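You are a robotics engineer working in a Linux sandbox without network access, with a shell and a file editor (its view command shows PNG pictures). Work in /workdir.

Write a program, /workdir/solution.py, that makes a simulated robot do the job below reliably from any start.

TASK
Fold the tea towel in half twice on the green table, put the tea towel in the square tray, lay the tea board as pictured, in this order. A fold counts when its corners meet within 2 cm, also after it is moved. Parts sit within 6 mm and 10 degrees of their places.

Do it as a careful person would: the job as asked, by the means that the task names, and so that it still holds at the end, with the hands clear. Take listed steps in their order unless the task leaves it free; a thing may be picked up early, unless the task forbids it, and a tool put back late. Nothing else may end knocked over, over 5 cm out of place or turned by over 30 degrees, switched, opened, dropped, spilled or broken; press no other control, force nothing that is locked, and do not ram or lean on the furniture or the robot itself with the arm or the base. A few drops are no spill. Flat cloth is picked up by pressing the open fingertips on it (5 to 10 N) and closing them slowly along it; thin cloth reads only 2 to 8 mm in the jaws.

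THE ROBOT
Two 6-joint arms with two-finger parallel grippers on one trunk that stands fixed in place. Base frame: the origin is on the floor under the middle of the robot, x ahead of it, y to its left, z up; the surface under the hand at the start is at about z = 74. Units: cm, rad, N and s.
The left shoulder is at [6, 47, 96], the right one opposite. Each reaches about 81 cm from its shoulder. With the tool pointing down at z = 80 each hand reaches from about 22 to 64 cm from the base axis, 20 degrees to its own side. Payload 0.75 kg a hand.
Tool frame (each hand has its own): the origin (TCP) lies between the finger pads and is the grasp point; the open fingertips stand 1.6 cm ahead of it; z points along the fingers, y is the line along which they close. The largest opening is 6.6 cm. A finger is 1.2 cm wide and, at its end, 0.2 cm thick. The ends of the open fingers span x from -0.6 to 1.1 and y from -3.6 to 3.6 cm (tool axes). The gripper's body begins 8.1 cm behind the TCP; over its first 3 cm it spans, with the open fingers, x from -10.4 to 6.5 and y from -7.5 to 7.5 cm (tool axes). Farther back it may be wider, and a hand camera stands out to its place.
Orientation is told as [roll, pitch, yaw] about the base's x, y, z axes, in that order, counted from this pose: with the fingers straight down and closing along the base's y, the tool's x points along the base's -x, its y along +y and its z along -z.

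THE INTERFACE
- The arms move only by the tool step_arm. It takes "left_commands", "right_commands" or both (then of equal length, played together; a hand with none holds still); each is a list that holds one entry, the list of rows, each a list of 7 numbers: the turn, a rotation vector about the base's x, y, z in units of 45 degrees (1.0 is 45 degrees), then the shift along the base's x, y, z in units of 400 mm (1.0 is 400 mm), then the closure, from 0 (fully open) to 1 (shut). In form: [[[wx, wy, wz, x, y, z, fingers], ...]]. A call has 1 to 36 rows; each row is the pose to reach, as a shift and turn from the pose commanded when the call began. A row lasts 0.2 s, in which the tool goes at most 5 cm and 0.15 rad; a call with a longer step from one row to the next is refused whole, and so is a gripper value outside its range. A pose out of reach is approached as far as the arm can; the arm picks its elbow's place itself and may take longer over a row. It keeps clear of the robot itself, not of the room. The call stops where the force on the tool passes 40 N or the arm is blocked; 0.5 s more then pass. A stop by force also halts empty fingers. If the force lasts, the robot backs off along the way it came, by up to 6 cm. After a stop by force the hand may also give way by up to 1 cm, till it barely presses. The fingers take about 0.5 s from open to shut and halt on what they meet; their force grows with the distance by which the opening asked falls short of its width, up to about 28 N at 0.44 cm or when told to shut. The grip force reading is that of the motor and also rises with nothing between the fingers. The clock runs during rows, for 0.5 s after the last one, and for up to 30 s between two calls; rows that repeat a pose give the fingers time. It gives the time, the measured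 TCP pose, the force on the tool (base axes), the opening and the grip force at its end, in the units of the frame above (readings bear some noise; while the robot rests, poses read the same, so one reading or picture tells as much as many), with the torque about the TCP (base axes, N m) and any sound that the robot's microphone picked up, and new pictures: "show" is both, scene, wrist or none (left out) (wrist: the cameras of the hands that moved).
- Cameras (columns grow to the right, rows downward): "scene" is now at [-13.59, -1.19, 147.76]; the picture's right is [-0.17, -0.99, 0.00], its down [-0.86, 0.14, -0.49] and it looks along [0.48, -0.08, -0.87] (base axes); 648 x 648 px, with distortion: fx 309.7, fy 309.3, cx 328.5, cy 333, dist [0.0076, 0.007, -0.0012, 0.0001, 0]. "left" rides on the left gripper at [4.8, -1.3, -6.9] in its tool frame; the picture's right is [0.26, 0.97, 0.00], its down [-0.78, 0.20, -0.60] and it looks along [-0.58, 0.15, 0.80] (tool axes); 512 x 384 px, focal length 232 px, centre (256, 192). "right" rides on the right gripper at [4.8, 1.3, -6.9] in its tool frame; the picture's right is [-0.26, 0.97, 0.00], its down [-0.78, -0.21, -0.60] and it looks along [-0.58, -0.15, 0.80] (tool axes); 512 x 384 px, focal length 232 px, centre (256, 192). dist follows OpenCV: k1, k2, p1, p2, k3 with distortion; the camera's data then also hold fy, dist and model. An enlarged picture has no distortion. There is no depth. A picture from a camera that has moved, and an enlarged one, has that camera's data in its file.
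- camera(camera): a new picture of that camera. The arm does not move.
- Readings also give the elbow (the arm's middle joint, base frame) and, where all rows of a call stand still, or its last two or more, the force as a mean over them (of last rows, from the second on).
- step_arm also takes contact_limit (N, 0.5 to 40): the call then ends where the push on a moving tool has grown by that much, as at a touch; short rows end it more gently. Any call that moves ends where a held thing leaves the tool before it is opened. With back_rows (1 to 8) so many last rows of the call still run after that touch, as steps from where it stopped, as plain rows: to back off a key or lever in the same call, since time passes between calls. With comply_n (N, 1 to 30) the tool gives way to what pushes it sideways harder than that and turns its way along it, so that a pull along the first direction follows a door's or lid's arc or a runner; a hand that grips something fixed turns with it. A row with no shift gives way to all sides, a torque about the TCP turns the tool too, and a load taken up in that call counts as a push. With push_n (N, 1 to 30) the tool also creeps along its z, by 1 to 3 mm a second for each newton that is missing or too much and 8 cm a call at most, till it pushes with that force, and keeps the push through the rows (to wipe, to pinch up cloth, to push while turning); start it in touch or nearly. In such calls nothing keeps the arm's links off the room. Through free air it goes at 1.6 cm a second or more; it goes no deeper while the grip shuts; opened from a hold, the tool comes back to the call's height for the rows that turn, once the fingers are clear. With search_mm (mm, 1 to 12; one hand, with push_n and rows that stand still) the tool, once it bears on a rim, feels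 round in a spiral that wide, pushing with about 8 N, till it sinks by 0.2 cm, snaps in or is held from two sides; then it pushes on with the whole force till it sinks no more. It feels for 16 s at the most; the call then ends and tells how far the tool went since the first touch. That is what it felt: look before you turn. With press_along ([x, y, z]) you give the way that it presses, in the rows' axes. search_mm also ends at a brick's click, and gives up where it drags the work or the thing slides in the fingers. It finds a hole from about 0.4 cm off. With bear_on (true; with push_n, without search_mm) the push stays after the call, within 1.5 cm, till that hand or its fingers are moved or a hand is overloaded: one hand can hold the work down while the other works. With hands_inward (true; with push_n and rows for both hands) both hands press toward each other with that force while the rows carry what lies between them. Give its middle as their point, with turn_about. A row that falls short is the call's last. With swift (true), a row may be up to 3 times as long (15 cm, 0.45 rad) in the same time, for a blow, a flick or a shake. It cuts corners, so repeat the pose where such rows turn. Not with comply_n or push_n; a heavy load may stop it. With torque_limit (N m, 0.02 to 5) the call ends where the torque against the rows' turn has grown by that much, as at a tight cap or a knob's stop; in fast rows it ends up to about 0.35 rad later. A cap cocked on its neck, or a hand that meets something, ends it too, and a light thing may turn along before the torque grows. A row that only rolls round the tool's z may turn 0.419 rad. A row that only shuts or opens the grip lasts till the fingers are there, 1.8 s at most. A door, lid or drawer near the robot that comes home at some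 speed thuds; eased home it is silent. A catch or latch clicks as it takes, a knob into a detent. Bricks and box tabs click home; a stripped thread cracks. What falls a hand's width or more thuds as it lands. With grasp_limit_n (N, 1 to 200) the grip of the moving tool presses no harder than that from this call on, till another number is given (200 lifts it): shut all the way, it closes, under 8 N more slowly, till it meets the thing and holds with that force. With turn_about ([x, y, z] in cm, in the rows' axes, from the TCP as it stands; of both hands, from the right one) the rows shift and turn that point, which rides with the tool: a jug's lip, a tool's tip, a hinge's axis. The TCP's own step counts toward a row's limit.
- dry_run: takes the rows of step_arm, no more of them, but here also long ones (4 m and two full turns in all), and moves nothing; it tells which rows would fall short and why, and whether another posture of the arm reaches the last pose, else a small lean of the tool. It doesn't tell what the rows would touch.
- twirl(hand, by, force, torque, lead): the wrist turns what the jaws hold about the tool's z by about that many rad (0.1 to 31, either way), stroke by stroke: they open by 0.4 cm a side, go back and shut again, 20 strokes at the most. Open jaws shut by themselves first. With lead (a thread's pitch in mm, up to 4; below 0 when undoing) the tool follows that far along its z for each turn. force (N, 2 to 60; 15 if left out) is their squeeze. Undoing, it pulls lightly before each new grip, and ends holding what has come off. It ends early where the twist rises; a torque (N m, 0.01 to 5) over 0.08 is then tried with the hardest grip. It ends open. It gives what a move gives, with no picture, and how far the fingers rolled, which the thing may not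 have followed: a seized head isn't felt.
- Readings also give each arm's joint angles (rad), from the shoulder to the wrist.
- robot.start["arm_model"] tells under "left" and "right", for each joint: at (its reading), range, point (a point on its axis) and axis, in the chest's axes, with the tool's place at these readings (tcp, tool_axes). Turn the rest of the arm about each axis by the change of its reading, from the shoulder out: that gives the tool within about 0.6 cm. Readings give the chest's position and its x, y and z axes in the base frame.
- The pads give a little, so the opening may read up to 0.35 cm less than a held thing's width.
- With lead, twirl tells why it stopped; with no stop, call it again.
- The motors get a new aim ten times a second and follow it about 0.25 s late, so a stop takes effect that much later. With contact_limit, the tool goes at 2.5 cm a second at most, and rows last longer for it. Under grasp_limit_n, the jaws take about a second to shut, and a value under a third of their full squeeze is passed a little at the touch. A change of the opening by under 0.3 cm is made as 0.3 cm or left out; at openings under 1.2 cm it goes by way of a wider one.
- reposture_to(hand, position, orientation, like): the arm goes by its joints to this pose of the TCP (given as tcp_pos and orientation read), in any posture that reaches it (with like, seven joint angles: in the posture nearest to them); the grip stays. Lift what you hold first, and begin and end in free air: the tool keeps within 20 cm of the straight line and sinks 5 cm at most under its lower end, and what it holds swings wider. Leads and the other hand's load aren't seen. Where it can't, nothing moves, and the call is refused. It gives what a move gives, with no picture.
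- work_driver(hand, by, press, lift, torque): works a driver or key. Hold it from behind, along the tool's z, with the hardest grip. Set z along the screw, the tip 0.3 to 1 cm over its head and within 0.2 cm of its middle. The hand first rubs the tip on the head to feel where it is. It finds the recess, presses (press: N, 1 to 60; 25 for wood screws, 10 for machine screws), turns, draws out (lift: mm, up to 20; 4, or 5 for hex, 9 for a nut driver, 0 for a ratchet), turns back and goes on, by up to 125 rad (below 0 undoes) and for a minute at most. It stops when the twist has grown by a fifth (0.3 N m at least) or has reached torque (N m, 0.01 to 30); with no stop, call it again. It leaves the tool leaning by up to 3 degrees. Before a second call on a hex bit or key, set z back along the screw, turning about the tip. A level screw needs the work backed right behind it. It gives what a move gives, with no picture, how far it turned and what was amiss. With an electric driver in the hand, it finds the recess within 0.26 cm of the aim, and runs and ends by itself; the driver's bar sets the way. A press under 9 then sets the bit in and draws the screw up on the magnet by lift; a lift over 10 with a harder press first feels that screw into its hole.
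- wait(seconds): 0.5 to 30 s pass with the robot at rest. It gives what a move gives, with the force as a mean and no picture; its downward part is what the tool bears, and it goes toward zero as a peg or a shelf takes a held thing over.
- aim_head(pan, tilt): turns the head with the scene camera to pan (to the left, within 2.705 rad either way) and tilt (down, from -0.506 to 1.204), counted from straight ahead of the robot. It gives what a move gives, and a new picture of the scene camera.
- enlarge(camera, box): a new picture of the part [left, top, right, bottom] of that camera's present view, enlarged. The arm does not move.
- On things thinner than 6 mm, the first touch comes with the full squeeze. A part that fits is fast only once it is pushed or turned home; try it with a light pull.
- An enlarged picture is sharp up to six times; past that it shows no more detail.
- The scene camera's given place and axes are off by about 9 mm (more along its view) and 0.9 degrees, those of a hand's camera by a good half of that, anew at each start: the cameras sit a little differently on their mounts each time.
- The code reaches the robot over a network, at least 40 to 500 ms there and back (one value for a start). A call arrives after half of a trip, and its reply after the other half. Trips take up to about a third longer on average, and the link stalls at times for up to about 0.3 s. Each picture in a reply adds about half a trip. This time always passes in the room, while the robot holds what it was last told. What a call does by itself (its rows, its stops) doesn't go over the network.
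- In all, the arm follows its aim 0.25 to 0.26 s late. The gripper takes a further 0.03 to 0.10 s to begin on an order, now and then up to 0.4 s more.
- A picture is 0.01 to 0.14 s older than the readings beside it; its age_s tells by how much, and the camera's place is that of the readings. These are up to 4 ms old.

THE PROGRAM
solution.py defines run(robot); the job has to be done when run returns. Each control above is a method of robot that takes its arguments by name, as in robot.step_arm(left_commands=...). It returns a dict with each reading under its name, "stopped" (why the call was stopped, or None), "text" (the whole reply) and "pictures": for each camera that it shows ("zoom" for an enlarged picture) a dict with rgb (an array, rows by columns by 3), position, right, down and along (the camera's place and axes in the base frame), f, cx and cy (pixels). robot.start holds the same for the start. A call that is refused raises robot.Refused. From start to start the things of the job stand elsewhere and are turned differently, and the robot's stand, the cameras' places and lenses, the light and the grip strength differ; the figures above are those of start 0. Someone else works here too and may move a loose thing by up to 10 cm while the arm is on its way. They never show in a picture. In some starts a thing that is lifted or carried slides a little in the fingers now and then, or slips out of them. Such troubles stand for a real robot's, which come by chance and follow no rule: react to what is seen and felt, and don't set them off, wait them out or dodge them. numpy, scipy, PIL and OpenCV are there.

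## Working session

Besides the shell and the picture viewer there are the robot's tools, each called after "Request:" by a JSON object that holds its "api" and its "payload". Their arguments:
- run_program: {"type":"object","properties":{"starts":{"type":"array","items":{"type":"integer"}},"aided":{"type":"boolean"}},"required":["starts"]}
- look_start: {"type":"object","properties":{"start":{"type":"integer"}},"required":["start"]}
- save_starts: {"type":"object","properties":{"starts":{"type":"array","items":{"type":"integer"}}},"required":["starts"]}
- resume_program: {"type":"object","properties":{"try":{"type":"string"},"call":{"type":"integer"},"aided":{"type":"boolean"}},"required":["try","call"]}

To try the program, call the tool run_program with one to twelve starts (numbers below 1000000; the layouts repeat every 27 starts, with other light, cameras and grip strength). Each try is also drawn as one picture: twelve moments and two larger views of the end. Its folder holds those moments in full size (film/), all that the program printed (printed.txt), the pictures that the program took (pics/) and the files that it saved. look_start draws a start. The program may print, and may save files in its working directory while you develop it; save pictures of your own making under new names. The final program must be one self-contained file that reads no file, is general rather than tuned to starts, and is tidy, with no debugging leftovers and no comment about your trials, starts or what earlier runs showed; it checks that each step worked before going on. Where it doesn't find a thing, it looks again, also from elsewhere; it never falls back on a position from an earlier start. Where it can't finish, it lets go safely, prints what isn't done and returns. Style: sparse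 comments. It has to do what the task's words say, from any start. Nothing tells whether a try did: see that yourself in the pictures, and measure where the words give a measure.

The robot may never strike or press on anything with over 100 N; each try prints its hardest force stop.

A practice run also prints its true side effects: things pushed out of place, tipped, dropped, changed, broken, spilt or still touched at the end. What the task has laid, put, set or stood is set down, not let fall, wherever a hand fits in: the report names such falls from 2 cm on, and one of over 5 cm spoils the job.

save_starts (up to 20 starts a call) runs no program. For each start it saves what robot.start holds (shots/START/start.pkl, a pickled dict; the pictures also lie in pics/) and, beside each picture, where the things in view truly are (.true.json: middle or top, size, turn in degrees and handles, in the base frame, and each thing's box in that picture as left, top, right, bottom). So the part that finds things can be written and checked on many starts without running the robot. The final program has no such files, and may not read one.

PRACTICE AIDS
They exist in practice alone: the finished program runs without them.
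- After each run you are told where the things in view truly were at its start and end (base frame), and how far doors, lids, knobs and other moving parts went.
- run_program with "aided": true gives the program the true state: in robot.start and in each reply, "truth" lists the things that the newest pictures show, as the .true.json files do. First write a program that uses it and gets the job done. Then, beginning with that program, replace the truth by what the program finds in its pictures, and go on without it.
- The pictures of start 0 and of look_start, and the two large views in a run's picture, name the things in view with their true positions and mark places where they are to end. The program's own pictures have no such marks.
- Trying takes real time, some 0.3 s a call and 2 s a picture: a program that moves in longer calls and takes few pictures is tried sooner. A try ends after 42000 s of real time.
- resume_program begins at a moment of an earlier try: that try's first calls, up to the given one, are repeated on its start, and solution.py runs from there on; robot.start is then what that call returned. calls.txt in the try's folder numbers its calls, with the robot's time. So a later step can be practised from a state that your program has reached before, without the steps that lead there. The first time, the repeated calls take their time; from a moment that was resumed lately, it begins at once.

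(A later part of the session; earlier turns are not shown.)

```bash
cd /workdir; cat src/g_cloth.py src/d_scene.py src/e_porter.py
```

```text
# ---------------------------------------------------------------- seeing the towel

TOWEL = 28.5
CHECK = 3.45
PACE = 0.25


def printed(u, v):
    """How dark the checks are at places on the towel, counted from its white corner."""
    first, second = (np.clip(0.5 + (0.775 - np.abs((w + 0.45) % CHECK - CHECK / 2)) / 0.2, 0, 1) for w in (u, v))
    return first + second + 1.2 * first * second


def standardised(samples):
    return unit(samples - samples.mean(-1, keepdims=True))


def patch(along, across, step=0.2):
    return Grid((along[0], across[0]), (along[1] + 0.01, across[1] + 0.01), step).xy.reshape(-1, 2)


def left_of(direction):
    return np.stack([-direction[..., 1], direction[..., 0]], -1)


def crossing(first, second):
    """Where two lines meet, each given as a point and a normal."""
    return np.linalg.solve([first[1], second[1]], [first[0] @ first[1], second[0] @ second[1]])


class Cloth:
    """The towel seen from above: its outline, counter-clockwise, and where that is hem and corner."""

    def __init__(self, view, centre, floor, others, ground):
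        self.grid = grid = Grid(centre[:2] - 30, centre[:2] + 30, 0.1)
        red, light, blue = np.moveaxis(grid.rectify(view, view.levels, floor + 0.1), -1, 0)
        self.ink = blue - red - light
        self.mask = towel_patch(view, grid, others, ground[MAP.index(grid.xy)], floor + 0.1)
        if not self.mask.any():
            raise Trouble("the towel is not in sight")
        contours = cv2.findContours(np.uint8(self.mask.T), cv2.RETR_EXTERNAL, cv2.CHAIN_APPROX_NONE)[0]
        points = grid.low + grid.step * max(contours, key=len)[::-1, 0]
        points = ndimage.gaussian_filter1d(points, 1.5, axis=0, mode="wrap")
        way = np.cumsum(norm(points - np.roll(points, 1, 0)))
        self.outline = np.stack([np.interp(np.arange(way[0], way[-1], PACE), way, v) for v in points.T], 1)
        self.tangents = unit(ndimage.gaussian_filter1d(self.outline, 1 / PACE, axis=0, order=1, mode="wrap"))
        self.middle, self.area = grid.xy[self.mask].mean(0), self.mask.sum() * grid.step ** 2

    def likeness(self, origins, directions, points, patterns):
        """How well patches laid at origins along directions match each pattern, at best over small turns and shifts."""
        best = -1.0
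        for angle in (-0.14, -0.07, 0.0, 0.07, 0.14):
            along = heading(angle_of(directions) + angle)[:, None]
            for shift in (-0.15, 0.0, 0.15):
                xy = origins[:, None] + points[:, :1] * along + (points[:, 1:] + shift) * left_of(along)
                seen = sample(self.ink, (xy - self.grid.low)[..., ::-1] / self.grid.step)
                best = np.maximum(best, standardised(seen) @ standardised(patterns).T)
        return best

    @cached_property
    def hems(self):
        """For each point of the outline, its likeness to the towel's white hem and to its blue one."""
        points = patch((-1.9, 1.9), (0.15, 2.95))
        u, v = points.T
        patterns = [printed(u + phase, depth) for depth in (v, TOWEL - v) for phase in np.arange(16) * CHECK / 16]
        return self.likeness(self.outline, self.tangents, points, np.array(patterns)).reshape(-1, 2, 16).max(-1)

    @cached_property
    def tips(self):
        """The outline's sharp points as (index, turn of the outline there, likeness to a corner of the towel)."""
        arm = int(2.2 / PACE)
        onward, back = (unit(np.roll(self.outline, -k, 0) - self.outline) for k in (arm, -arm))
        bend = wrap(angle_of(onward) - angle_of(-back))
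        index = np.flatnonzero((bend > 0.7) & (bend == ndimage.maximum_filter1d(bend, 2 * arm + 1, mode="wrap")))
        points = patch((0.15, 3.0), (0.15, 3.0))
        u, v = points.T
        patterns = np.array([printed(a, b) for a in (u, TOWEL - u) for b in (v, TOWEL - v)])
        along = heading(angle_of(onward + back)[index] - np.pi / 4)
        match = np.max([self.likeness(self.outline[index] + shift * along, along, points, patterns)
                        for shift in (-0.3, -0.15, 0.0)], (0, 2))
        return list(zip(index, bend[index], match))

    def pairs(self):
        """Pairs of outline points to lift the towel by, the best first: (worth, first, second, known to be taut).

        Points on a hem are better than points on a fold, and best if they lie on the same hem.
        """
        count, likeness, kind = len(self.outline), self.hems.max(1), self.hems.argmax(1)
        corners, tips = (np.array([index for index, _, match in self.tips if match > least], int) for least in (0.9, 0.72))
        cramped = 4 - np.min(cdist(self.outline, self.outline[tips]), 1, initial=4)
        first, second = np.mgrid[:count:2, :count:2].reshape(2, -1)
        chord, steps = self.outline[second] - self.outline[first], (second - first) % count
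        length, hem = norm(chord), np.clip((likeness - 0.72) / 0.18, 0, 1)
        askew = sum(np.abs(wrap(angle_of(self.tangents[index]) - angle_of(chord))) for index in (first, second))
        hemmed = np.cumsum(np.tile(likeness > 0.85, 2)) * PACE
        hemmed = hemmed[first + steps] - hemmed[first]
        same = ((kind[first] == kind[second]) & (steps * PACE < 27)
                & np.all((corners - first[:, None]) % count > steps[:, None], 1))
        straight = np.clip(1.2 - askew, 0, 1)
        alone = 5 * hem - 1.2 * cramped
        worth = (0.5 * np.minimum(length, 41 - length) + alone[first] + alone[second]
                 + same * hem[first] * hem[second] * (3 + straight * (5 + 0.3 * np.minimum(hemmed, 20))))
        worth[(length < 9) | (length > 26) | (2 * steps > count)] = -np.inf
        taut = same & (straight == 1) & (hemmed > length - 2)
        while worth.max(initial=-np.inf) > -np.inf:
            best = np.argmax(worth)
            yield worth[best], first[best], second[best], taut[best]
            worth[np.abs(first - first[best]) + np.abs(second - second[best]) < 2.5 / PACE] = -np.inf

    def side(self, outward, low=-0.35, high=0.35):
        """A line along part of the side that faces a direction, as a point and its outward normal."""
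        ahead, aside = self.outline @ outward, self.outline @ left_of(outward)
        share = (aside - aside.min()) / np.ptp(aside) - 0.5
        facing = (share > low) & (share < high) & (self.tangents @ left_of(outward) > 0.7)
        points = self.outline[facing & (ahead > np.max(ahead[facing], initial=-np.inf) - 3)]
        if len(points) < 6:
            raise Trouble("the towel has no straight side")
        dx, dy, x, y = cv2.fitLine(np.float32(points), cv2.DIST_L1, 0, 0.01, 0.01)[:, 0].astype(float)
        normal = np.array([dy, -dx])
        return np.array([x, y]), normal * np.sign(normal @ outward)

    @cached_property
    def corners(self):
        """Where the four sides meet: near left, near right, far right, far left."""
        yaw = wrap(4 * enclosing_box(self.outline)[0][2]) / 4
        sides = [self.side(heading(yaw + quarter * np.pi / 2)) for quarter in (1, 2, 3, 0)]
        return np.array([crossing(sides[k], sides[(k + 1) % 4]) for k in range(4)])

    def flaws(self, width, length):
        """How far the sides differ from a rectangle's, how far the outline strays, and the worst lack at a corner."""
        corners = self.corners
        sides = np.roll(corners, -1, 0) - corners
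        inside = np.min([(self.outline - corner) @ left_of(unit(side)) for corner, side in zip(corners, sides)], 0)
        lack = [norm(self.outline - corner).min() for corner in corners]
        return norm(sides) - [width, length, width, length], np.abs(inside).max(), max(lack)

    def stripe_edge(self, point, along, inward):
        """The border between two stripes nearest to a point of the hem."""
        shifts = np.arange(-0.7, 0.71, 0.05)
        xy = point + shifts[:, None, None] * along + np.arange(0.6, 4, 0.1)[:, None] * inward
        ahead, behind = (self.grid.read(self.ink, xy + way * along).mean(1) for way in (0.15, -0.15))
        return point + shifts[np.argmax(np.abs(ahead - behind))] * along

    def middle_line(self):
        """The middles of the left and the right side, and the direction from the one to the other."""
        near_left, near_right, far_right, far_left = self.corners
        across = unit(near_right + far_right - near_left - far_left)
        middles = []
        for near, far, inward in ((near_left, far_left, across), (near_right, far_right, -across)):
            middle = self.stripe_edge((near + far) / 2, unit(far - near), inward)
            rim = self.outline[np.argmin(norm(self.outline - middle))]
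            middles.append(middle + ((rim - middle) @ inward) * inward)
        return middles, across


# ---------------------------------------------------------------- what stands where

TRAY_SIZE = np.array([21.5, 21.5])
TRAY_FLOOR, TRAY_RIM, BOARD_RIM = TABLE + 0.5, TABLE + 3.0, TABLE + 2.2
SQUARE = np.array([[1.0, 1.0], [-1.0, 1.0], [-1.0, -1.0], [1.0, -1.0]]) / 2
FOLDING_SIZE = np.array([36.0, 33.0])
MAP = Grid(*WORK_AREA, 0.4)


def within(place, size, xy):
    return np.all(np.abs((xy[..., :2] - place[:2]) @ rz(place[2])[:2, :2]) <= size / 2, -1)


def enclosing_box(points):
    """Place (x, y, yaw) and size of the least rectangle round some points, with its shorter side first."""
    centre, size, degrees = cv2.minAreaRect(np.float32(points))
    return np.append(centre, np.radians(degrees + 90 * (size[0] > size[1]))), np.sort(size)


def wooden_box(view, size):
    grid = Grid(*WORK_AREA, 0.15)
    wood = grown(shrunk(grid.rectify(view, view.tones["wood"], TABLE + 1.3) > 0.5, 1), 1)
    labels, _ = ndimage.label(grown(wood, 3))
    for label in np.flatnonzero(np.bincount(labels[wood]) * grid.step ** 2 > 100):
        place, sides = enclosing_box(grid.outline(wood & (labels == label)))
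        if np.all((sides > size - 1.5) & (sides < size + 3.5)):
            return place
    return None


def towel_patch(view, grid, others, ground, z):
    """The cells that the towel covers: its checks, and the white between them."""
    cloth, blue, navy, lit = (ground & (grid.rectify(view, view.tones[tone] * ~others, z) > 0.5)
                              for tone in ("cloth", "blue", "navy", "lit"))
    checked = np.min([grid.ring_mean(mask, 0, 4.5) for mask in (navy, blue & ~navy & lit, cloth & ~blue)], 0)
    if checked.max() < 0.07:
        return np.zeros(grid.shape, bool)
    speck = 0.25 / grid.step
    near = grid.distance_to(grown(shrunk(blue, speck), speck)) < 2.2
    labels, _ = ndimage.label(near & shrunk(grown(cloth, speck), speck))
    totals = np.bincount(labels[checked > checked.max() / 2])
    return ndimage.binary_fill_holes(labels == 1 + np.argmax(totals[1:]))


class Scene:
    """The board, the tray, the tea things, the towel and whatever else is in the way, as last seen."""

    def __init__(self, rig, board, view):
        self.rig, self.board, self.tray = rig, board, None
        self.board_box = wooden_box(view, BOARD_SIZE)
        self.loose, self.laid = [], []
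        self.study(view)

    def survey(self):
        self.rig.park()
        self.study(self.rig.calibrated("scene", self.rig.raw_panorama()))

    def study(self, view):
        self.view = view
        self.follow_board(wooden_box(view, BOARD_SIZE))
        tray = wooden_box(view, TRAY_SIZE)
        self.tray = self.tray if tray is None else tray
        if self.tray is None:
            raise Trouble("the tray is not in sight")
        self.loose = []
        known = self.spot(view, *WORK_AREA)
        self.ground = self.table_top(view)
        self.towel = towel_patch(view, MAP, known, self.ground, TABLE + 0.3)
        for place, size, top in ((self.board, BOARD_SIZE, BOARD_RIM), (self.tray, TRAY_SIZE, TRAY_RIM)):
            box = on_board(place, SQUARE * (size + 0.6))
            known |= fill_hull(np.zeros(known.shape, np.uint8), view.project(np.r_[at(box, TABLE), at(box, top)])) > 0
        self.map_clutter(view, known)

    def follow_board(self, box):
        if box is None or self.board_box is None:
            return
        turned = wrap(2 * (box[2] - self.board_box[2])) / 2
        if norm(box[:2] - self.board_box[:2]) > 0.4 or abs(turned) > 0.03:
            motion = np.append(box[:2], turned)
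            for thing in self.laid:
                thing.foot = on_board(motion, thing.foot - at(self.board_box, 0.0))
                thing.yaw += turned
            self.board = np.append(on_board(motion, self.board[:2] - self.board_box[:2]), self.board[2] + turned)
            self.board_box = box

    def missing(self, kind):
        return kind.count - sum(thing.kind is kind for thing in self.loose + self.laid)

    def pixels_of_things(self, view):
        pixels = np.zeros(view.rgb.shape[:2], bool)
        for thing in self.laid + self.loose:
            pixels |= silhouette(view, thing) > 0
        return pixels

    def spot(self, view, low, high):
        """Add the things that a view shows and that are not known yet; gives the pixels of all known ones."""
        known = self.pixels_of_things(view)
        found = [thing for kind in KINDS if self.missing(kind) for thing in find(view, kind, low, high, TABLE)]
        for thing in found:
            thing.proof -= 0.15 * (thing.kind is LID)
        for thing in sorted(found, key=lambda thing: -thing.proof):
            pixels = silhouette(view, thing) > 0
            if thing.proof > 0.6 and self.missing(thing.kind) and known[pixels].mean() < 0.5:
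                rim = thing.kind.rims[0][1]
                raised = at(view.on_plane(view.project(thing.foot + rim * UP), DECK + rim), DECK)
                if within(self.board, BOARD_SIZE, raised):
                    thing.foot = raised
                self.loose.append(thing)
                known |= pixels
        return grown(known, 3)

    def table_top(self, view):
        green = shrunk(MAP.rectify(view, view.tones["green"] * view.tones["lit"], TABLE) > 0.5, 2)
        labels, _ = ndimage.label(green)
        green &= np.bincount(labels[green], minlength=labels.max() + 1)[labels] > 300
        top = np.argwhere(grown(green, 2) | within(self.board, BOARD_SIZE, MAP.xy))[:, ::-1]
        return fill_hull(np.zeros(MAP.shape, np.uint8), top) > 0

    def map_clutter(self, view, known):
        """The heights of unknown things, as far as their silhouettes allow."""
        strange = np.float32(grown(shrunk((view.tones["green"] == 0) & ~known, 2), 2))
        column = shrunk(self.ground, 3) & (MAP.rectify(view, view.tones["seen"], TABLE) > 0.5)
        rise = np.zeros(MAP.shape)
        for height in np.arange(0.3, 16):
            column &= MAP.rectify(view, 1 - strange, TABLE + height) < 0.5
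            rise += column
        self.clutter = TABLE + np.where(grown(self.towel, 2), 0, np.where(rise > 15, 30, np.minimum(rise, 8)))

    def floor(self, xy):
        if within(self.board, BOARD_SIZE, xy):
            return DECK
        return TRAY_FLOOR if within(self.tray, TRAY_SIZE, xy) else TABLE

    def heights(self, without=(), towel=4.0):
        heights = np.maximum(self.clutter, TABLE + self.towel * np.minimum(0.5 + MAP.distance_to(~self.towel), towel))
        for place, size, rim, floor in ((self.board, BOARD_SIZE, BOARD_RIM, DECK),
                                        (self.tray, TRAY_SIZE, TRAY_RIM, TRAY_FLOOR)):
            level = np.where(within(place, size - 1.8, MAP.xy), floor, rim)
            heights = np.maximum(heights, level * within(place, size, MAP.xy))
        for thing in self.loose + self.laid:
            if thing not in without:
                heights = np.maximum(heights, np.maximum(body_heights(thing), limb_heights(thing)))
        return heights

    def folding_place(self):
        """The middle of the patch of table that suits both hands best and needs the least clearing."""
        window = tuple(int(side / MAP.step) | 1 for side in FOLDING_SIZE[::-1])
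        blocked = (self.heights(self.loose, towel=0) > TABLE) | ~self.ground
        cost = 300 * (1 - cv2.blur(np.float32(~blocked), window, borderType=cv2.BORDER_CONSTANT))
        cost += 0.2 * np.abs(MAP.xy[..., 0] - 44) + 0.1 * np.abs(MAP.xy[..., 1])
        for thing in self.loose:
            cost += 0.5 * within(at(thing.foot, 0.0), FOLDING_SIZE + 2 * thing.kind.span, MAP.xy)
        return MAP.peak(-cv2.GaussianBlur(cost, (0, 0), 1.5))


def body_heights(thing):
    radii, heights = np.array(thing.kind.outline[::-1]).T
    widest = np.argmax(radii) + 1
    distance = norm(MAP.xy - thing.foot[:2])
    return (thing.foot[2] + np.interp(distance, radii[:widest], heights[:widest])) * (distance < radii.max())


def limb_heights(thing):
    limbs = thing.kind is POT and within(np.append(thing.foot[:2], thing.yaw), np.array([13.0, 1.2]), MAP.xy)
    return (thing.foot[2] + 5.3) * limbs * np.ones(MAP.shape)


# ---------------------------------------------------------------- planning grasps and ways

LEANS = np.radians([0, 10, 20, 30, 38, 45, 50, 55, 60])
YAWS = np.radians(np.arange(0, 360, 10))


@cache
def gripper_points(opening):
    """Points on the gripper's hull in tool axes, each with how far it lies behind the fingertips."""
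    points = [[x, side * (opening / 2 + y), TIP - back] for back in (0, 0.7, 1.4, 2.2, 3.5, 5, 6.5, 8) for side in (1, -1)
              for x in (-0.6 - 0.1 * back, 0, 0.6 + 0.22 * back) for y in (0, 0.3 + 0.33 * back)]
    points += [[x, y, -6.4] for x in (3.0, 6.5) for y in (-3.5, 0, 3.5)]
    points += [[x, y, z] for x in (-3.5, 0, 3.5) for y in (-7.5, -5.2, 5.2, 7.5) for z in (-8.1, -12)]
    points += [[x, y, z] for z, back in ((-8.1, -10.4), (-10.7, -10.4), (-13.3, -12.3), (-16, -12.3))
               for x in np.linspace(back, 6.5, 8) for y in (-3.3, 0, 3.3)]
    points += [[x, y, z] for x in (-5, 0, 5) for y in (-4, 0, 4) for z in (-19, -22.5)]
    return np.array(points), np.minimum(TIP - np.array(points)[:, 2], 9)


class Room:
    """Tells how far the gripper stays from a map of heights."""

    def __init__(self, heights):
        self.levels = TABLE + np.r_[np.arange(0, 10, 0.25), 20]
        self.gaps = np.stack([MAP.distance_to(heights > level + 0.01) for level in self.levels]) - MAP.step / 2

    def spare(self, position, axes, opening):
        points, back = gripper_points(opening)
        points = position + points @ axes.T
        level = np.searchsorted(self.levels, points[:, 2] + 0.05 - 0.1 * back) - 1
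        gaps = self.gaps[(np.maximum(level, 0), *MAP.index(points))]
        return np.where((level < 0) & (back > 2), -1, gaps - 0.08 * back).min()


def grasp_pose(thing, lean, yaw):
    kind, axes = thing.kind, tool(yaw, lean, yaw)
    height = kind.grip + (0.1 if kind is POT else 0.3) * np.sin(lean)
    return thing.foot + height * UP + (kind.depth - TIP) * axes[:, 2], axes


def grasp_costs(hand, thing, room):
    """What each grasp costs, by lean and by yaw from the thing's own; infinite if blocked or out of reach."""
    costs = np.full((len(LEANS), len(YAWS)), np.inf)
    distance = norm((thing.foot - SHOULDER[hand])[:2])
    off = np.abs(wrap(thing.yaw + YAWS - bearing(hand, thing.foot)))
    for row, lean in enumerate(LEANS):
        near_enough = np.hypot(distance - 22 * np.sin(lean) * np.cos(off), 20 * np.sin(lean) * np.sin(off)) < 60
        for column in np.flatnonzero(near_enough & (off < (1.5 if row else 2.7))):
            position, axes = grasp_pose(thing, lean, thing.yaw + YAWS[column])
            spare = room.spare(position, axes, thing.kind.jaws())
            effort = strain(hand, position, axes) if spare > 0.1 else 1
            if effort < 1:
                costs[row, column] = 1.5 * effort ** 2 + 3 * max(0, 1 - spare) + 0.15 * off[column]
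    return costs + LEANS[:, None] * (1.5 if thing.kind in (CUP, INFUSER, LID) else 2.5)


@dataclass
class Plan:
    cost: float
    hand: str
    lean: float
    taking: float   # the hand's yaw from the thing's own, where it is taken and where it is set down
    setting: float


def best_plan(kind, taking, setting):
    """Join the grasp costs of both hands at two places. The pot keeps its yaw in the hand."""
    plans = []
    for hand in HANDS:
        if kind is POT:
            total = taking[hand] + setting[hand]
            row, first = np.unravel_index(np.argmin(total), total.shape)
            last = first
        else:
            total = taking[hand].min(1) + setting[hand].min(1)
            row = np.argmin(total)
            first, last = np.argmin(taking[hand][row]), np.argmin(setting[hand][row])
        plans.append(Plan(total.min(), hand, LEANS[row], YAWS[first], YAWS[last]))
    return min(plans, key=lambda plan: plan.cost)


def shortest_way(cost, start, end):
    """The cheapest way over the map, smoothed, in steps of about 1 cm."""
    cost = cost[::2, ::2]
    node = np.arange(cost.size).reshape(cost.shape)
    pairs = [(node[:-1], node[1:]), (node[:, :-1], node[:, 1:]), (node[:-1, :-1], node[1:, 1:]),
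             (node[:-1, 1:], node[1:, :-1])]
    a, b = (np.concatenate([pair[k].ravel() for pair in pairs]) for k in (0, 1))
    xy = MAP.xy[::2, ::2].reshape(-1, 2)
    graph = coo_matrix((norm(xy[a] - xy[b]) * (cost.flat[a] + cost.flat[b]), (a, b)), shape=(cost.size,) * 2)
    first, last = (np.argmin(norm(xy - point[:2])) for point in (start, end))
    onward = dijkstra(graph, directed=False, indices=last, return_predecessors=True)[1]
    nodes = [first]
    while nodes[-1] != last:
        nodes.append(onward[nodes[-1]])
    way = np.vstack([start[:2], xy[nodes][1:-1], end[:2]])
    straight = np.linspace(way[0], way[-1], len(way))
    way[1:-1] = (straight + ndimage.gaussian_filter1d(way - straight, 1.5, axis=0))[1:-1]
    return way


def carry_route(scene, thing, place, plan):
    """Waypoints that keep a held thing low, round what stands in the way where that is possible."""
    hand, kind = plan.hand, thing.kind
    heights = scene.heights([thing], towel=6.5).astype(np.float32)
    tall = heights > TABLE + 20
    heights[tall] = TABLE
    radius = norm(MAP.xy - SHOULDER[hand][:2])
    ends = [norm((end.foot - SHOULDER[hand])[:2]) for end in (thing, place)]
    awkward = np.maximum(radius - max(*ends, 55), 0) + np.maximum(min(*ends, 27 + 20 * np.sin(plan.lean)) - radius, 0)
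    rise = cv2.dilate(heights, disc((kind.span + 2.4) / MAP.step)) - TABLE
    awkward += 3 * np.maximum(13 - MAP.distance_to(tall), 0) + 2 * ~shrunk(scene.ground, 6)
    way = shortest_way(1 + 0.3 * rise ** 2 + 5 * awkward, thing.foot, place.foot)
    offs = [wrap(end.yaw + yaw - bearing(hand, end.foot)) for end, yaw in ((thing, plan.taking), (place, plan.setting))]
    count = int(max(len(way) / 3.2, abs(offs[1] - offs[0]) / 0.1)) + 2
    way = np.stack([np.interp(np.linspace(0, len(way) - 1, count), np.arange(len(way)), v) for v in way.T], 1)
    padded = cv2.dilate(heights, disc(1.2 / MAP.step))
    body = np.vstack([at(radius * CIRCLE[::4], 0.0) for radius in np.arange(0.1, kind.radius + 0.2, 0.7)])
    poses, needs = [], []
    for xy, off in zip(way, np.linspace(*offs, count)):
        yaw = bearing(hand, xy) + off
        position, axes = grasp_pose(Thing(kind, at(xy, 0.0)), plan.lean, yaw)
        points = [at(xy, 0.0) + body, position + gripper_points(kind.width)[0] @ axes.T]
        for limb in POT_LIMBS if kind is POT else ():
            points.append(at(xy + limb[:, :1] * heading(yaw - plan.taking), limb[:, 1] - 0.8))
        points = np.vstack(points)
        poses.append((position, axes))
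        needs.append(np.max(padded[MAP.index(points)] - points[:, 2]) + 1.7)
    needs = ndimage.maximum_filter1d(needs, 3)
    needs = np.max([need - 2.5 * np.abs(np.arange(count) - k) for k, need in enumerate(needs)], 0)
    return [(position + need * UP, axes, None) for (position, axes), need in zip(poses, needs)]
```

```bash
cd /workdir; cat src/f_hands.py; cat exp/dev.py exp/t3.py exp/e13.py exp/e22.py
```

```text
# ---------------------------------------------------------------- moving the tea things

CRUISE = TABLE + 13.5
LOOK_BACK = 6.5


def other(hand):
    return HANDS[1 - HANDS.index(hand)]


class Porter:
    """Picks up the tea things and sets them down."""

    def __init__(self, rig, scene):
        self.rig, self.scene = rig, scene

    def options(self, thing, place, room=None):
        """Grasp costs for a thing as if it stood at a place."""
        under = [laid for laid in self.scene.laid if norm((laid.foot - place.foot)[:2]) < 1.5]
        room = room or Room(self.scene.heights([thing, *under]))
        return {hand: grasp_costs(hand, place, room) for hand in HANDS}

    def free_spots(self, thing, cost, count):
        """The best places for a thing on the bare table, by a map of costs."""
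        span = thing.kind.span
        gap = MAP.distance_to(self.scene.heights([thing]) > TABLE) - span
        cost = cost + 4 * np.maximum(2.6 - gap, 0) ** 2
        cost[(gap < 1.4) | (MAP.distance_to(~self.scene.ground) < thing.kind.radius + 2.8)] = np.inf
        for _ in range(count):
            if cost.min() == np.inf:
                return
            xy = MAP.peak(-cost)
            yield Thing(thing.kind, at(xy, TABLE), thing.yaw)
            cost[norm(MAP.xy - xy) < 3.5] = np.inf

    def stepping_stones(self, thing, taking, setting):
        """Stops on the table on the way to a place, each with the cost of the whole way and the plan to get there."""
        room = Room(self.scene.heights([thing]))
        takers = [hand for hand in HANDS if np.isfinite(taking[hand]).any()]
        if not takers:
            return
        far = [np.min([norm(MAP.xy - SHOULDER[hand][:2]) for hand in hands], 0) for hands in (takers, ["right"])]
        cost = sum(np.abs(np.clip(reach, 40, 54) - reach) for reach in far) + 0.05 * norm(MAP.xy - thing.foot[:2])
        for spot in self.free_spots(thing, cost, 10):
            there = self.options(thing, spot, room)
            for steps in range(0, len(YAWS), 2) if thing.kind is POT else [0]:
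                turned = {hand: np.roll(costs, -steps, 1) for hand, costs in there.items()}
                first, second = best_plan(thing.kind, taking, turned), best_plan(thing.kind, turned, setting)
                stop = Thing(thing.kind, spot.foot, spot.yaw + YAWS[steps])
                yield first.cost + second.cost + 0.03 * norm(spot.foot - thing.foot) + 1.0, stop, first

    def workable(self, thing, place, plan):
        return plan.cost < np.inf and all(strain(plan.hand, position, axes) < 1.1
                                          for position, axes, _ in carry_route(self.scene, thing, place, plan))

    def next_leg(self, thing, place):
        """Where a thing goes next on its way to a place, and by which plan; None if there is no way."""
        taking, setting = self.options(thing, thing), self.options(thing, place)
        direct = best_plan(thing.kind, taking, setting)
        if direct.cost < 3.5 and self.workable(thing, place, direct):
            return place, direct
        legs = [(direct.cost, place, direct), *self.stepping_stones(thing, taking, setting)]
        for cost, stop, plan in sorted(legs, key=lambda leg: leg[0])[:60]:
            if cost < np.inf and self.workable(thing, stop, plan):
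                return stop, plan
        return None

    def fly(self, hand, position, axes, opening):
        """Bring an empty hand to a pose from above, with the other hand out of the way."""
        rig = self.rig
        if norm(rig.position(other(hand)) - PARK[other(hand)]) > 5:
            rig.park([other(hand)])
        here, top = rig.position(hand), max(CRUISE, position[2] + 1.5)
        way = [(at(here, top), None, None)] if here[2] < top - 1 else []
        rig.move({hand: way + [(at(position, top), axes, opening), (position, None, None)]})

    def observe(self, hand, thing):
        """A thing as the hand's camera sees it near where it should be, or None."""
        kind = thing.kind
        view = self.rig.look(hand, thing.foot + kind.rims[0][1] * UP, kind.span + 1.5)
        foot, proof = fit_rims(view, kind, thing.foot, 1.2)
        return Thing(kind, foot, pot_yaw(view, foot) if kind is POT else 0.0, proof) if proof > 0.55 else None

    def approach(self, hand, position, axes, back, entry, tolerance):
        """Come to a pose against the direction back, lined up before the last stretch, the entry."""
        rig = self.rig
        for attempt in range(3):
            for gap in (1.3, 0.7, 0.3):
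                if rig.go(hand, position + (entry + gap) * back, axes, rows=2, speed=2.0):
                    return False
                error = rig.position(hand) - position - (entry + gap) * back
                lined_up = norm(np.cross(error, back)) < tolerance * (1 + attempt / 2 + (gap < 0.5) / 2)
                if lined_up and gap < 1 and abs(error @ back) < 0.25:
                    break
            if lined_up:
                break
            rig.go(hand, position + (entry + 2.2) * back, axes)
        else:
            return False
        for gap in (entry / 2, 0.0) if entry > 2 else (0.0,):
            if rig.go(hand, position + gap * back, axes, rows=2, speed=0.7):
                return False
        if (rig.position(hand) - position) @ back > 0.15:
            rig.go(hand, position, axes)
        return abs((rig.position(hand) - position) @ back) < 0.45

    def let_go(self, hand, kind):
        position, axes = self.rig.pose(hand)
        self.rig.move({hand: [(None, None, kind.jaws(0.6))] * 2 + [
            (position - 2 * axes[:, 2], None, None), (position - LOOK_BACK * axes[:, 2], None, kind.jaws())]}, rows=2)

    def holds(self, hand, kind):
        return -0.75 < self.rig.opening(hand) - kind.width < 0.45

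    def take(self, thing, plan):
        rig, hand, kind = self.rig, plan.hand, thing.kind
        yaw = thing.yaw + plan.taking
        position, axes = grasp_pose(thing, plan.lean, yaw)
        self.fly(hand, position - LOOK_BACK * axes[:, 2], axes, kind.jaws())
        seen = self.observe(hand, thing)
        if seen is None:
            return False
        thing.foot = seen.foot
        position, axes = grasp_pose(thing, plan.lean, yaw)
        entry = kind.height - kind.grip + kind.depth + kind.radius * np.sin(plan.lean) / 2
        if self.approach(hand, position, axes, -axes[:, 2], entry, 0.2):
            rig.move({hand: [(None, None, kind.width + 1.0 if kind is POT else 0.0)] * 2}, grasp_limit_n=20)
            if self.holds(hand, kind):
                return True
        self.let_go(hand, kind)
        return False

    def in_hand(self, hand, kind, foot):
        """Where a held thing's foot really is, given where it should be."""
        view = self.rig.look(hand, foot + kind.rims[0][1] * UP, kind.rims[0][0] + 1.0)
        seen, proof = fit_rims(view, kind, foot, 0.7)
        return seen if proof > 0.4 else foot

    def carry(self, thing, place, plan):
        """Take a thing to a place. Tells whether it was seen there in the end; the scene is kept up to date."""
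        rig, hand, kind = self.rig, plan.hand, thing.kind
        if not self.take(thing, plan):
            return False
        position, axes = rig.pose(hand)
        offset = axes.T @ (thing.foot - position) * [1, 0, 1]
        seated = place.foot[2] > TABLE
        entry, drop = kind.sink * seated, 0.6 * (kind is INFUSER and seated)
        route = carry_route(self.scene, thing, place, plan)
        goal, axes = grasp_pose(place, plan.lean, place.yaw + plan.setting)
        hover = goal + (entry + 2.2) * UP
        route += [(at(hover, max(hover[2] + 0.8, route[-1][0][2])), None, None), (hover, None, None)]
        done = not rig.move({hand: route[:1] + route}, speed=3.4) and self.holds(hand, kind)
        if done:
            if seated:
                position, held = rig.pose(hand)
                offset = held.T @ (self.in_hand(hand, kind, position + held @ offset) - position)
            goal = place.foot + drop * UP - axes @ offset
            done = self.approach(hand, goal, axes, UP, entry - drop, 0.12 if seated else 0.6)
        self.let_go(hand, kind)
        seen = self.observe(hand, place) if done else None
        if seen is not None:
            thing.foot, thing.yaw = seen.foot, seen.yaw
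        return seen is not None

    def bring(self, thing, place):
        """Carry a thing to a place, by stops on the table if need be."""
        for _ in range(4):
            leg = self.next_leg(thing, place)
            if leg is None or not self.carry(thing, *leg):
                return False
            if leg[0] is place:
                return True
        return False

    def ease(self, thing):
        return min(costs.min() for costs in self.options(thing, thing).values())

    def set_aside(self, thing, keep_out):
        """Move a thing to a free spot of the table outside an area."""
        taking, room = self.options(thing, thing), Room(self.scene.heights([thing]))
        takers = [hand for hand in HANDS if np.isfinite(taking[hand]).any()]
        if not takers:
            return False
        reach = np.min([norm(MAP.xy - SHOULDER[hand][:2]) for hand in takers], 0)
        margin = MAP.distance_to(keep_out) - thing.kind.span
        cost = np.abs(np.clip(reach, 28, 56) - reach) + 0.05 * norm(MAP.xy - thing.foot[:2]) + np.maximum(4 - margin, 0)
        legs = []
        for rank, spot in enumerate(self.free_spots(thing, np.where(margin > 0.5, cost, np.inf), 10)):
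            plan = best_plan(thing.kind, taking, self.options(thing, spot, room))
            legs.append((plan.cost + 0.3 * rank, spot, plan))
        for _, spot, plan in sorted(legs, key=lambda leg: leg[0]):
            if self.workable(thing, spot, plan):
                return self.carry(thing, spot, plan)
        return False

    def make_way(self, thing):
        """Move the nearest neighbour that can be taken away from a thing that cannot."""
        for neighbour in sorted(self.scene.loose, key=lambda near: norm(near.foot - thing.foot))[1:4]:
            if self.ease(neighbour) < np.inf:
                return self.set_aside(neighbour, norm(MAP.xy - thing.foot[:2]) < 13)
        return False

    def standing_in(self, area):
        gap = MAP.distance_to(area)
        return [thing for thing in self.scene.loose if gap[MAP.index(thing.foot)] < thing.kind.span - 0.3]

    def clear(self, area):
        """Take the tea things off an area of the table."""
        for _ in range(16):
            inside = self.standing_in(area)
            if not inside:
                return
            thing = min(inside, key=self.ease)
            if self.ease(thing) < np.inf:
                self.set_aside(thing, area)
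            elif not self.make_way(thing):
                return
            self.scene.survey()

    def search(self):
        """Look over the table with the hands' cameras for things that the head does not see."""
        for hand, side in (("right", -1), ("left", 1)):
            for x, y in ((30, 22), (30, 52), (48, 50), (48, 20), (36, 0)):
                if not any(self.scene.missing(kind) for kind in KINDS):
                    return
                position = np.array([x, side * y, TABLE + 27])
                self.fly(hand, position, facing(position, at([x + 18, side * y], TABLE), 0.65, 0.0), JAW)
                view = self.rig.calibrated(hand, self.rig.raw_look(hand, position - 27 * UP, 60))
                self.scene.spot(view, [x - 5, side * y - 22], [x + 38, side * y + 22])

    def lay(self, kind, place_now):
        """Put a thing of a kind in its place on the board, and see that it sits there."""
        scene = self.scene
        for _ in range(7):
            scene.survey()
            if not any(thing.kind is kind for thing in scene.loose):
                self.search()
            place = place_now()
            choice = [(self.ease(thing) + 0.03 * norm(thing.foot - place.foot), thing)
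                      for thing in scene.loose if thing.kind is kind]
            if not choice:
                continue
            cost, thing = min(choice, key=lambda entry: entry[0])
            if cost == np.inf:
                self.make_way(thing)
                continue
            for slack in (1.0, 1.3, 1.6):
                if not self.bring(thing, place):
                    break
                if norm((thing.foot - place.foot)[:2]) < 0.25 * slack and abs(wrap(thing.yaw - place.yaw)) < 0.08 * slack:
                    scene.loose.remove(thing)
                    scene.laid.append(thing)
                    return thing
        raise Trouble(f"a {kind.name} could not be put in its place")

    def lay_board(self):
        scene = self.scene
        rings = sorted(STAND_RINGS, key=lambda ring: -norm(on_board(scene.board, ring) - SHOULDER["right"][:2]))
        stands = [self.lay(STAND, lambda: Thing(STAND, at(on_board(scene.board, ring), DECK))) for ring in rings]
        for stand in stands:
            self.lay(CUP, lambda: Thing(CUP, stand.foot + 0.8 * UP))
        pot = self.lay(POT, lambda: Thing(POT, at(on_board(scene.board, POT_RING), DECK), scene.board[2]))
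        self.lay(INFUSER, lambda: Thing(INFUSER, pot.foot + 2.25 * UP))
        self.lay(LID, lambda: Thing(LID, pot.foot + 5.3 * UP))


import pickle, time, sys
np.set_printoptions(linewidth=200,suppress=True,precision=2)
_log=open('log.txt','w'); _t0=time.time()
def log(*a): print(*a,file=_log,flush=True)
class Spy:
    def __init__(s,robot): s._r=robot; s.start=robot.start; s.Refused=robot.Refused; s.n=0; s.truth={}; s.t=0; s._note(robot.start)
    def _note(s,r):
        s.t=r.get('time_s',s.t)
        if r.get('truth'):
            s.things=r['truth']; s.truth.update({t['name']:t for t in r['truth']})
    def __getattr__(s,k):
        f=getattr(s._r,k)
        def g(**kw):
            r=f(**kw); s.n+=1; s._note(r)
            if r.get('stopped'): log('   [call',s.n,'stopped]',r['stopped'][:90])
            return r
        return g
def say(rig,h,tag=''):
    l=rig.reading; p,R=rig.pose(h)
    log(f'#{rig.robot.n} t={rig.robot.t} rt={time.time()-_t0:.0f}',tag,h,p,lean_and_yaw(h,p,R),'F',l[h+'_ft_force'],'open',l[h+'_opening'],l[h+'_grip_force'])
_adj=adjust
def adjust(rig,s,b):
    b,m=_adj(rig,s,b); log('adjust',b,[c[0][0] for c in s],m); return b,m
def dump_cal(rig,board,**kw):
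    pickle.dump(dict(errors=rig.errors,head=rig.head_errors,board=board,mount=rig.mount,lens=rig.lens['scene'].__dict__,**kw),open('calib.pkl','wb'))
import functools, traceback
def trace(cls,*names):
    for name in names:
        def wrapit(f,name=name):
            @functools.wraps(f)
            def g(self,*a,**k):
                def sh(x):
                    if isinstance(x,Thing): return f'{x.kind.name}{x.foot}y{x.yaw:.2f}p{x.proof:.2f}'
                    if isinstance(x,Kind): return x.name
                    if isinstance(x,Cloth): return ''
                    if isinstance(x,Plan): return f'<{x.hand} c{x.cost:.1f} l{np.degrees(x.lean):.0f} {np.degrees(x.taking):.0f}>{np.degrees(x.setting):.0f}>'
                    if isinstance(x,np.ndarray): return str(x) if x.size<9 else '.'
                    if isinstance(x,(tuple,list)): return '('+','.join(map(sh,x))+')'
                    if callable(x): return 'f'
                    if isinstance(x,float): return f'{x:.2f}'
                    return str(x)[:60]
                rb=self.rig.robot; pre=' '.join(map(sh,a)); n0=rb.n
                r=f(self,*a,**k)
                log(f'#{n0}-{rb.n} t={rb.t} rt={time.time()-_t0:.0f} {name} {pre} -> {sh(r)}')
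                return r
            return g
        setattr(cls,name,wrapit(getattr(cls,name)))
def begin(robot):
    robot=Spy(robot); rig=Rig(robot); rig.park(); rig.aim_head(-0.08,0.87); pano=rig.raw_panorama(); board=calibrate(rig,pano)
    scene=Scene(rig,board,rig.calibrated('scene',pano)); dump_cal(rig,board,pano=pano.__dict__)
    log('scene',board,scene.tray,[(t.kind.name,t.foot[:2],round(t.proof,2)) for t in scene.loose])
    b=robot.truth.get('bamboo tea board'); robot.gauge=np.array(b['centre'][:2])-board[:2] if b else np.zeros(2); log('gauge',robot.gauge)
    return robot,rig,scene
KN={'cup stand':'cup stand','cup':'celadon cup','pot':'small clay pot','infuser':'steel infuser','lid':'clay lid'}
def true_of(rig,scene,kind,foot):
    T=[t for t in getattr(rig.robot,'things',[]) if t['name']==KN[kind.name]]
    if not T: return None
    t=min(T,key=lambda t:norm(np.array(t['centre'][:2])-foot[:2]))
    return np.r_[np.array(t['centre'][:2])-rig.robot.gauge,t['foot_top_z'][0]],t.get('tilt')
def watch_porter():
    trace(Porter,'approach','take','carry','lay','set_aside','search')
    for name in ('observe','in_hand'):
        def w(f,name=name):
            def g(self,hand,a,*b):
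                r=f(self,hand,a,*b); kind=a if b else a.kind; exp=b[0] if b else a.foot; got=r if b else (r.foot if r else None)
                t=true_of(self.rig,self.scene,kind,exp)
                log(f'   #{self.rig.robot.n} {name} {kind.name} exp',exp,'seen-exp',None if got is None else got-exp,'true-exp',t and t[0]-exp,'tilt',t and t[1],'' if b or not r else f'proof {r.proof:.2f} yaw {r.yaw:.2f}','open',self.rig.opening(hand))
                return r
            return g
        setattr(Porter,name,w(getattr(Porter,name)))
    def wg(f):
        def g(self,hand,position=None,axes=None,opening=None,**k):
            r=f(self,hand,position,axes,opening,**k)
            if position is not None: log('      go',position,'err',self.position(hand)-position)
            return r
        return g
    Rig.go=wg(Rig.go)
def final_report(rig,scene):
    rig.park(); rig.look('scene',at(scene.board,TABLE),22); T=rig.robot.things
    b=[t for t in T if 'tea board' in t['name']][0]; B=np.array([*b['centre'][:2],np.radians(b['yaw'])])
    for t in T:
        if t['name'] in KN.values():
            p=(np.array(t['centre'][:2])-B[:2])@rz(B[2])[:2,:2]; R=np.vstack([POT_RING,STAND_RINGS]); d=(p-R)[np.argmin(norm(p-R))]
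            log('FINAL',t['name'],d,'off %.2f'%norm(d),t['foot_top_z'],'tilt',t['tilt'],'yaw',t['yaw']-b['yaw'] if 'pot' in t['name'] else '')
def save_state(rig,scene,name='state',**kw):
    d=dict(rig={k:v for k,v in rig.__dict__.items() if k not in('robot','reading','lens')},lens={k:dict(rgb=v.rgb,f=v.f,centre=v.centre,position=v.position,axes=v.axes) for k,v in rig.lens.items()},
      scene={k:v for k,v in scene.__dict__.items() if k not in('rig','view','loose','laid')},loose=[(KINDS.index(t.kind),t.foot,t.yaw,t.proof) for t in scene.loose],laid=[(KINDS.index(t.kind),t.foot,t.yaw,t.proof) for t in scene.laid],gauge=rig.robot.gauge,n=rig.robot.n,**kw)
    rig.reading=rig.robot.wait(seconds=0.5); d['n']=rig.robot.n
    pickle.dump(d,open(name+'.pkl','wb')); log('STATE',name,'call',rig.robot.n,'t',rig.robot.t)
def load_state(robot,path):
    d=pickle.load(open(path,'rb')); robot=Spy(robot); robot.n=d['n']; robot.gauge=d['gauge']
    rig=Rig.__new__(Rig); rig.__dict__.update(d['rig']); rig.robot=robot; rig.reading=robot.start; rig.lens={k:View(**v) for k,v in d['lens'].items()}
    scene=Scene.__new__(Scene); scene.__dict__.update(d['scene']); scene.rig=rig
    scene.loose,scene.laid=[[Thing(KINDS[k],f,y,p) for k,f,y,p in d[n]] for n in('loose','laid')]
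    return robot,rig,scene
def towel_truth(rig):
    t=rig.robot.truth['tea towel']; return np.array(t['own_corners'])-at(rig.robot.gauge,0.)
def snap(rig,c,tag='',margin=21,z=TABLE,cam='scene'):
    v=rig.look(cam,at(c,z),margin); t=rig.robot.truth.get('tea towel',{})
    cv2.imwrite(f's{rig.robot.n:03d}_{tag}.png',v.rgb[...,::-1]); pickle.dump(dict(f=v.f,centre=v.centre,position=v.position,axes=v.axes,green=v.green,corners=towel_truth(rig)),open(f's{rig.robot.n:03d}_{tag}.pkl','wb'))
    log(f'#{rig.robot.n} t={rig.robot.t} rt={time.time()-_t0:.0f} SNAP {tag}',np.round(towel_truth(rig),1).tolist(),'open',t.get('lies_open'),'top',t.get('top_z'),'jaws',[rig.opening(h) for h in HANDS]); return v
def fingers(rig,h):
    p,a=rig.pose(h); o=rig.opening(h)/2
    return np.round([p+a@(PAD+[0,s*o,0])-[0,0,TABLE] for s in (1,-1)],2).tolist()
def watch_folder(detail=False):
    trace(Folder,'spread_by_one','stretch','trail','put_down','fold_once','fold_again','to_tray','lies_flat')
    def wrapm(name,after,before=None):
        f=getattr(Folder,name)
        def g(self,*a,**k):
            if before: before(self,*a)
            r=f(self,*a,**k); after(self,r,*a); return r
        setattr(Folder,name,g)
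    def after_pinch(self,r,grips,*a):
        log(f'#{self.rig.robot.n} t={self.rig.robot.t} pinch',r,[(h,g.xy,round(np.degrees(g.yaw)),round(np.degrees(g.pitch)),'tip-aim',self.tips(h)-at(g.xy,TABLE),self.rig.opening(h)) for h,g in grips.items()])
    wrapm('pinch',after_pinch)
    def after_plan(self,r,cloth): log('   plan',round(float(next(cloth.pairs())[0]),1),r and r[1:])
    wrapm('plan_spreading',after_plan)
    if detail:
        def mid(self): 
            hs=[h for h in HANDS if self.tips(h)[2]<TABLE+25] or HANDS; return np.mean([self.tips(h) for h in hs],0)
        def sn(self,tag): m=mid(self); snap(self.rig,m[:2],tag,13,max(TABLE,m[2]-6))
        def after_follow(self,r,steps):
            log('      follow',r,[(h,self.tips(h)-[0,0,TABLE],'err',self.rig.position(h)-p[0]) for h,p in steps[-1].items()])
            if len(steps)>1: sn(self,'f')
        wrapm('follow',after_follow)
        wrapm('press',lambda self,r,grips,*a:log('      pressed',[(h,self.tips(h)-at(g.xy,TABLE)) for h,g in grips.items()]))
    def look(self,points,margin=3.0,floor=TABLE):
        rig=self.rig; view=rig.look("scene",at(points,floor),margin); t=rig.robot.truth.get('tea towel',{})
        n=f's{rig.robot.n:03d}'; cv2.imwrite(n+'.png',view.rgb[...,::-1]); tr=towel_truth(rig) if t else None
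        pickle.dump(dict(f=view.f,centre=view.centre,position=view.position,axes=view.axes,green=view.green,corners=tr,floor=floor,ground=np.packbits(self.scene.ground),middle=(np.min(points,0)+np.max(points,0))/2,others=np.packbits(grown(self.scene.pixels_of_things(view),3))),open(n+'.pkl','wb'))
        log(f'#{rig.robot.n} t={rig.robot.t} rt={time.time()-_t0:.0f} SNAP',None if tr is None else np.round(tr-[0,0,TABLE],1).tolist(),'top',t.get('top_z'))
        return Cloth(view,(np.min(points,0)+np.max(points,0))/2,floor,grown(self.scene.pixels_of_things(view),3),self.scene.ground)
    Folder.look=look
def flaws(cl,w,l):
    try: log('   flaws',cl.flaws(w,l),'corners',cl.corners.tolist() and np.round(cl.corners,1).tolist())
    except Trouble as e: log('   flaws',e)
def mism(rig):
    c=towel_truth(rig); return np.round(np.sort(cdist(c,c)[np.triu_indices(4,1)]),1).tolist()
def resume(robot,path,detail=True):
    d=pickle.load(open(path,'rb')); robot,rig,scene=load_state(robot,path); watch_folder(detail)
    F=Folder.__new__(Folder); F.rig,F.scene,F.porter=rig,scene,Porter(rig,scene); F.place=d['place']; F.home=F.place-2.3*AHEAD; F.room=Room(scene.heights(towel=0))
    return robot,rig,scene,F
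def run(robot):
    robot,rig,scene=begin(robot); watch_folder(); trace(Porter,'set_aside')
    F=Folder(rig,scene,Porter(rig,scene)); log('zone',F.place)
    prep=F.prepare; k=[0]
    def prepare():
        cl=prep(); k[0]+=1; save_state(rig,scene,f'st{k[0]}',place=F.place); flaws(cl,TOWEL,TOWEL)
        if k[0]>5 and not F.lies_flat(cl,2.0): raise Trouble('enough')
        return cl
    F.prepare=prepare
    try:
        cl=F.spread(); print('flat after',k[0]-1)
        if F.fold_once(cl):
            k[0]=-10; cl=F.prepare(); flaws(cl,TOWEL/2,TOWEL); print('fold1',mism(rig))
            if F.fold_again(cl):
                cl=F.prepare(); flaws(cl,TOWEL/2,TOWEL/2); print('fold2',mism(rig))
                F.to_tray(cl); snap(rig,scene.tray[:2],'tray',14); print('tray',mism(rig))
    except Trouble as e: print('trouble',e)
    except Exception: log(traceback.format_exc()); print('crash')
SRC='/workdir/runs/056_start14/h2.pkl'
def rel(rig):
    c=towel_truth(rig); return np.round(c-c[0],1).tolist()
def square(F,edge,out,width,d,drop,floor,push=5.0):
    rig=F.rig; xy=edge-out*width/2
    ways=[w for f in (-1,1) for w in F.grips_at('left',xy,angle_of(f*left_of(out)),floor=floor)]
    g=min(ways,key=lambda w:w[0])[1]; g.tilt=-np.sign(left_of(heading(g.yaw))@out)*drop/width; g={'left':g}
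    F.hover(g,width); F.press(g,push); log('  landed',F.tips('left')-at(xy,floor),g['left'].pitch,fingers(rig,'left')); snap(rig,F.tips('left')[:2],'land',4,floor,'left')
    for k in (0.5,1):
        rig.move({'left':[(None,None,width-k*d)]},rows=3,push_n=push,**PRESSING)
        snap(rig,F.tips('left')[:2],'i',4,floor,'left'); log(rel(rig),fingers(rig,'left'))
    rig.go('left',rig.position('left')+3*UP,rows=2); rig.park()
def run(robot):
    robot,rig,scene,F=resume(robot,SRC,False)
    try:
        cl=F.look(F.place+SQUARE*24); print(mism(rig))
        c=towel_truth(rig)[:,:2]
        square(F,c[0]+[-0.4,-2.2],-AHEAD,3.8,1.9,0.3,TABLE); cl=F.look(F.place+SQUARE*24); print('stop',mism(rig),rel(rig))
        c=towel_truth(rig)[:,:2]
        if c[3,0]-c[0,0]>0.9:
            square(F,c[0]+[0.6,-2.2],-AHEAD,3.0,1.0,0.15,TABLE); cl=F.look(F.place+SQUARE*24); print('pin',mism(rig),rel(rig))
    except Exception: log(traceback.format_exc()); print('crash')
```

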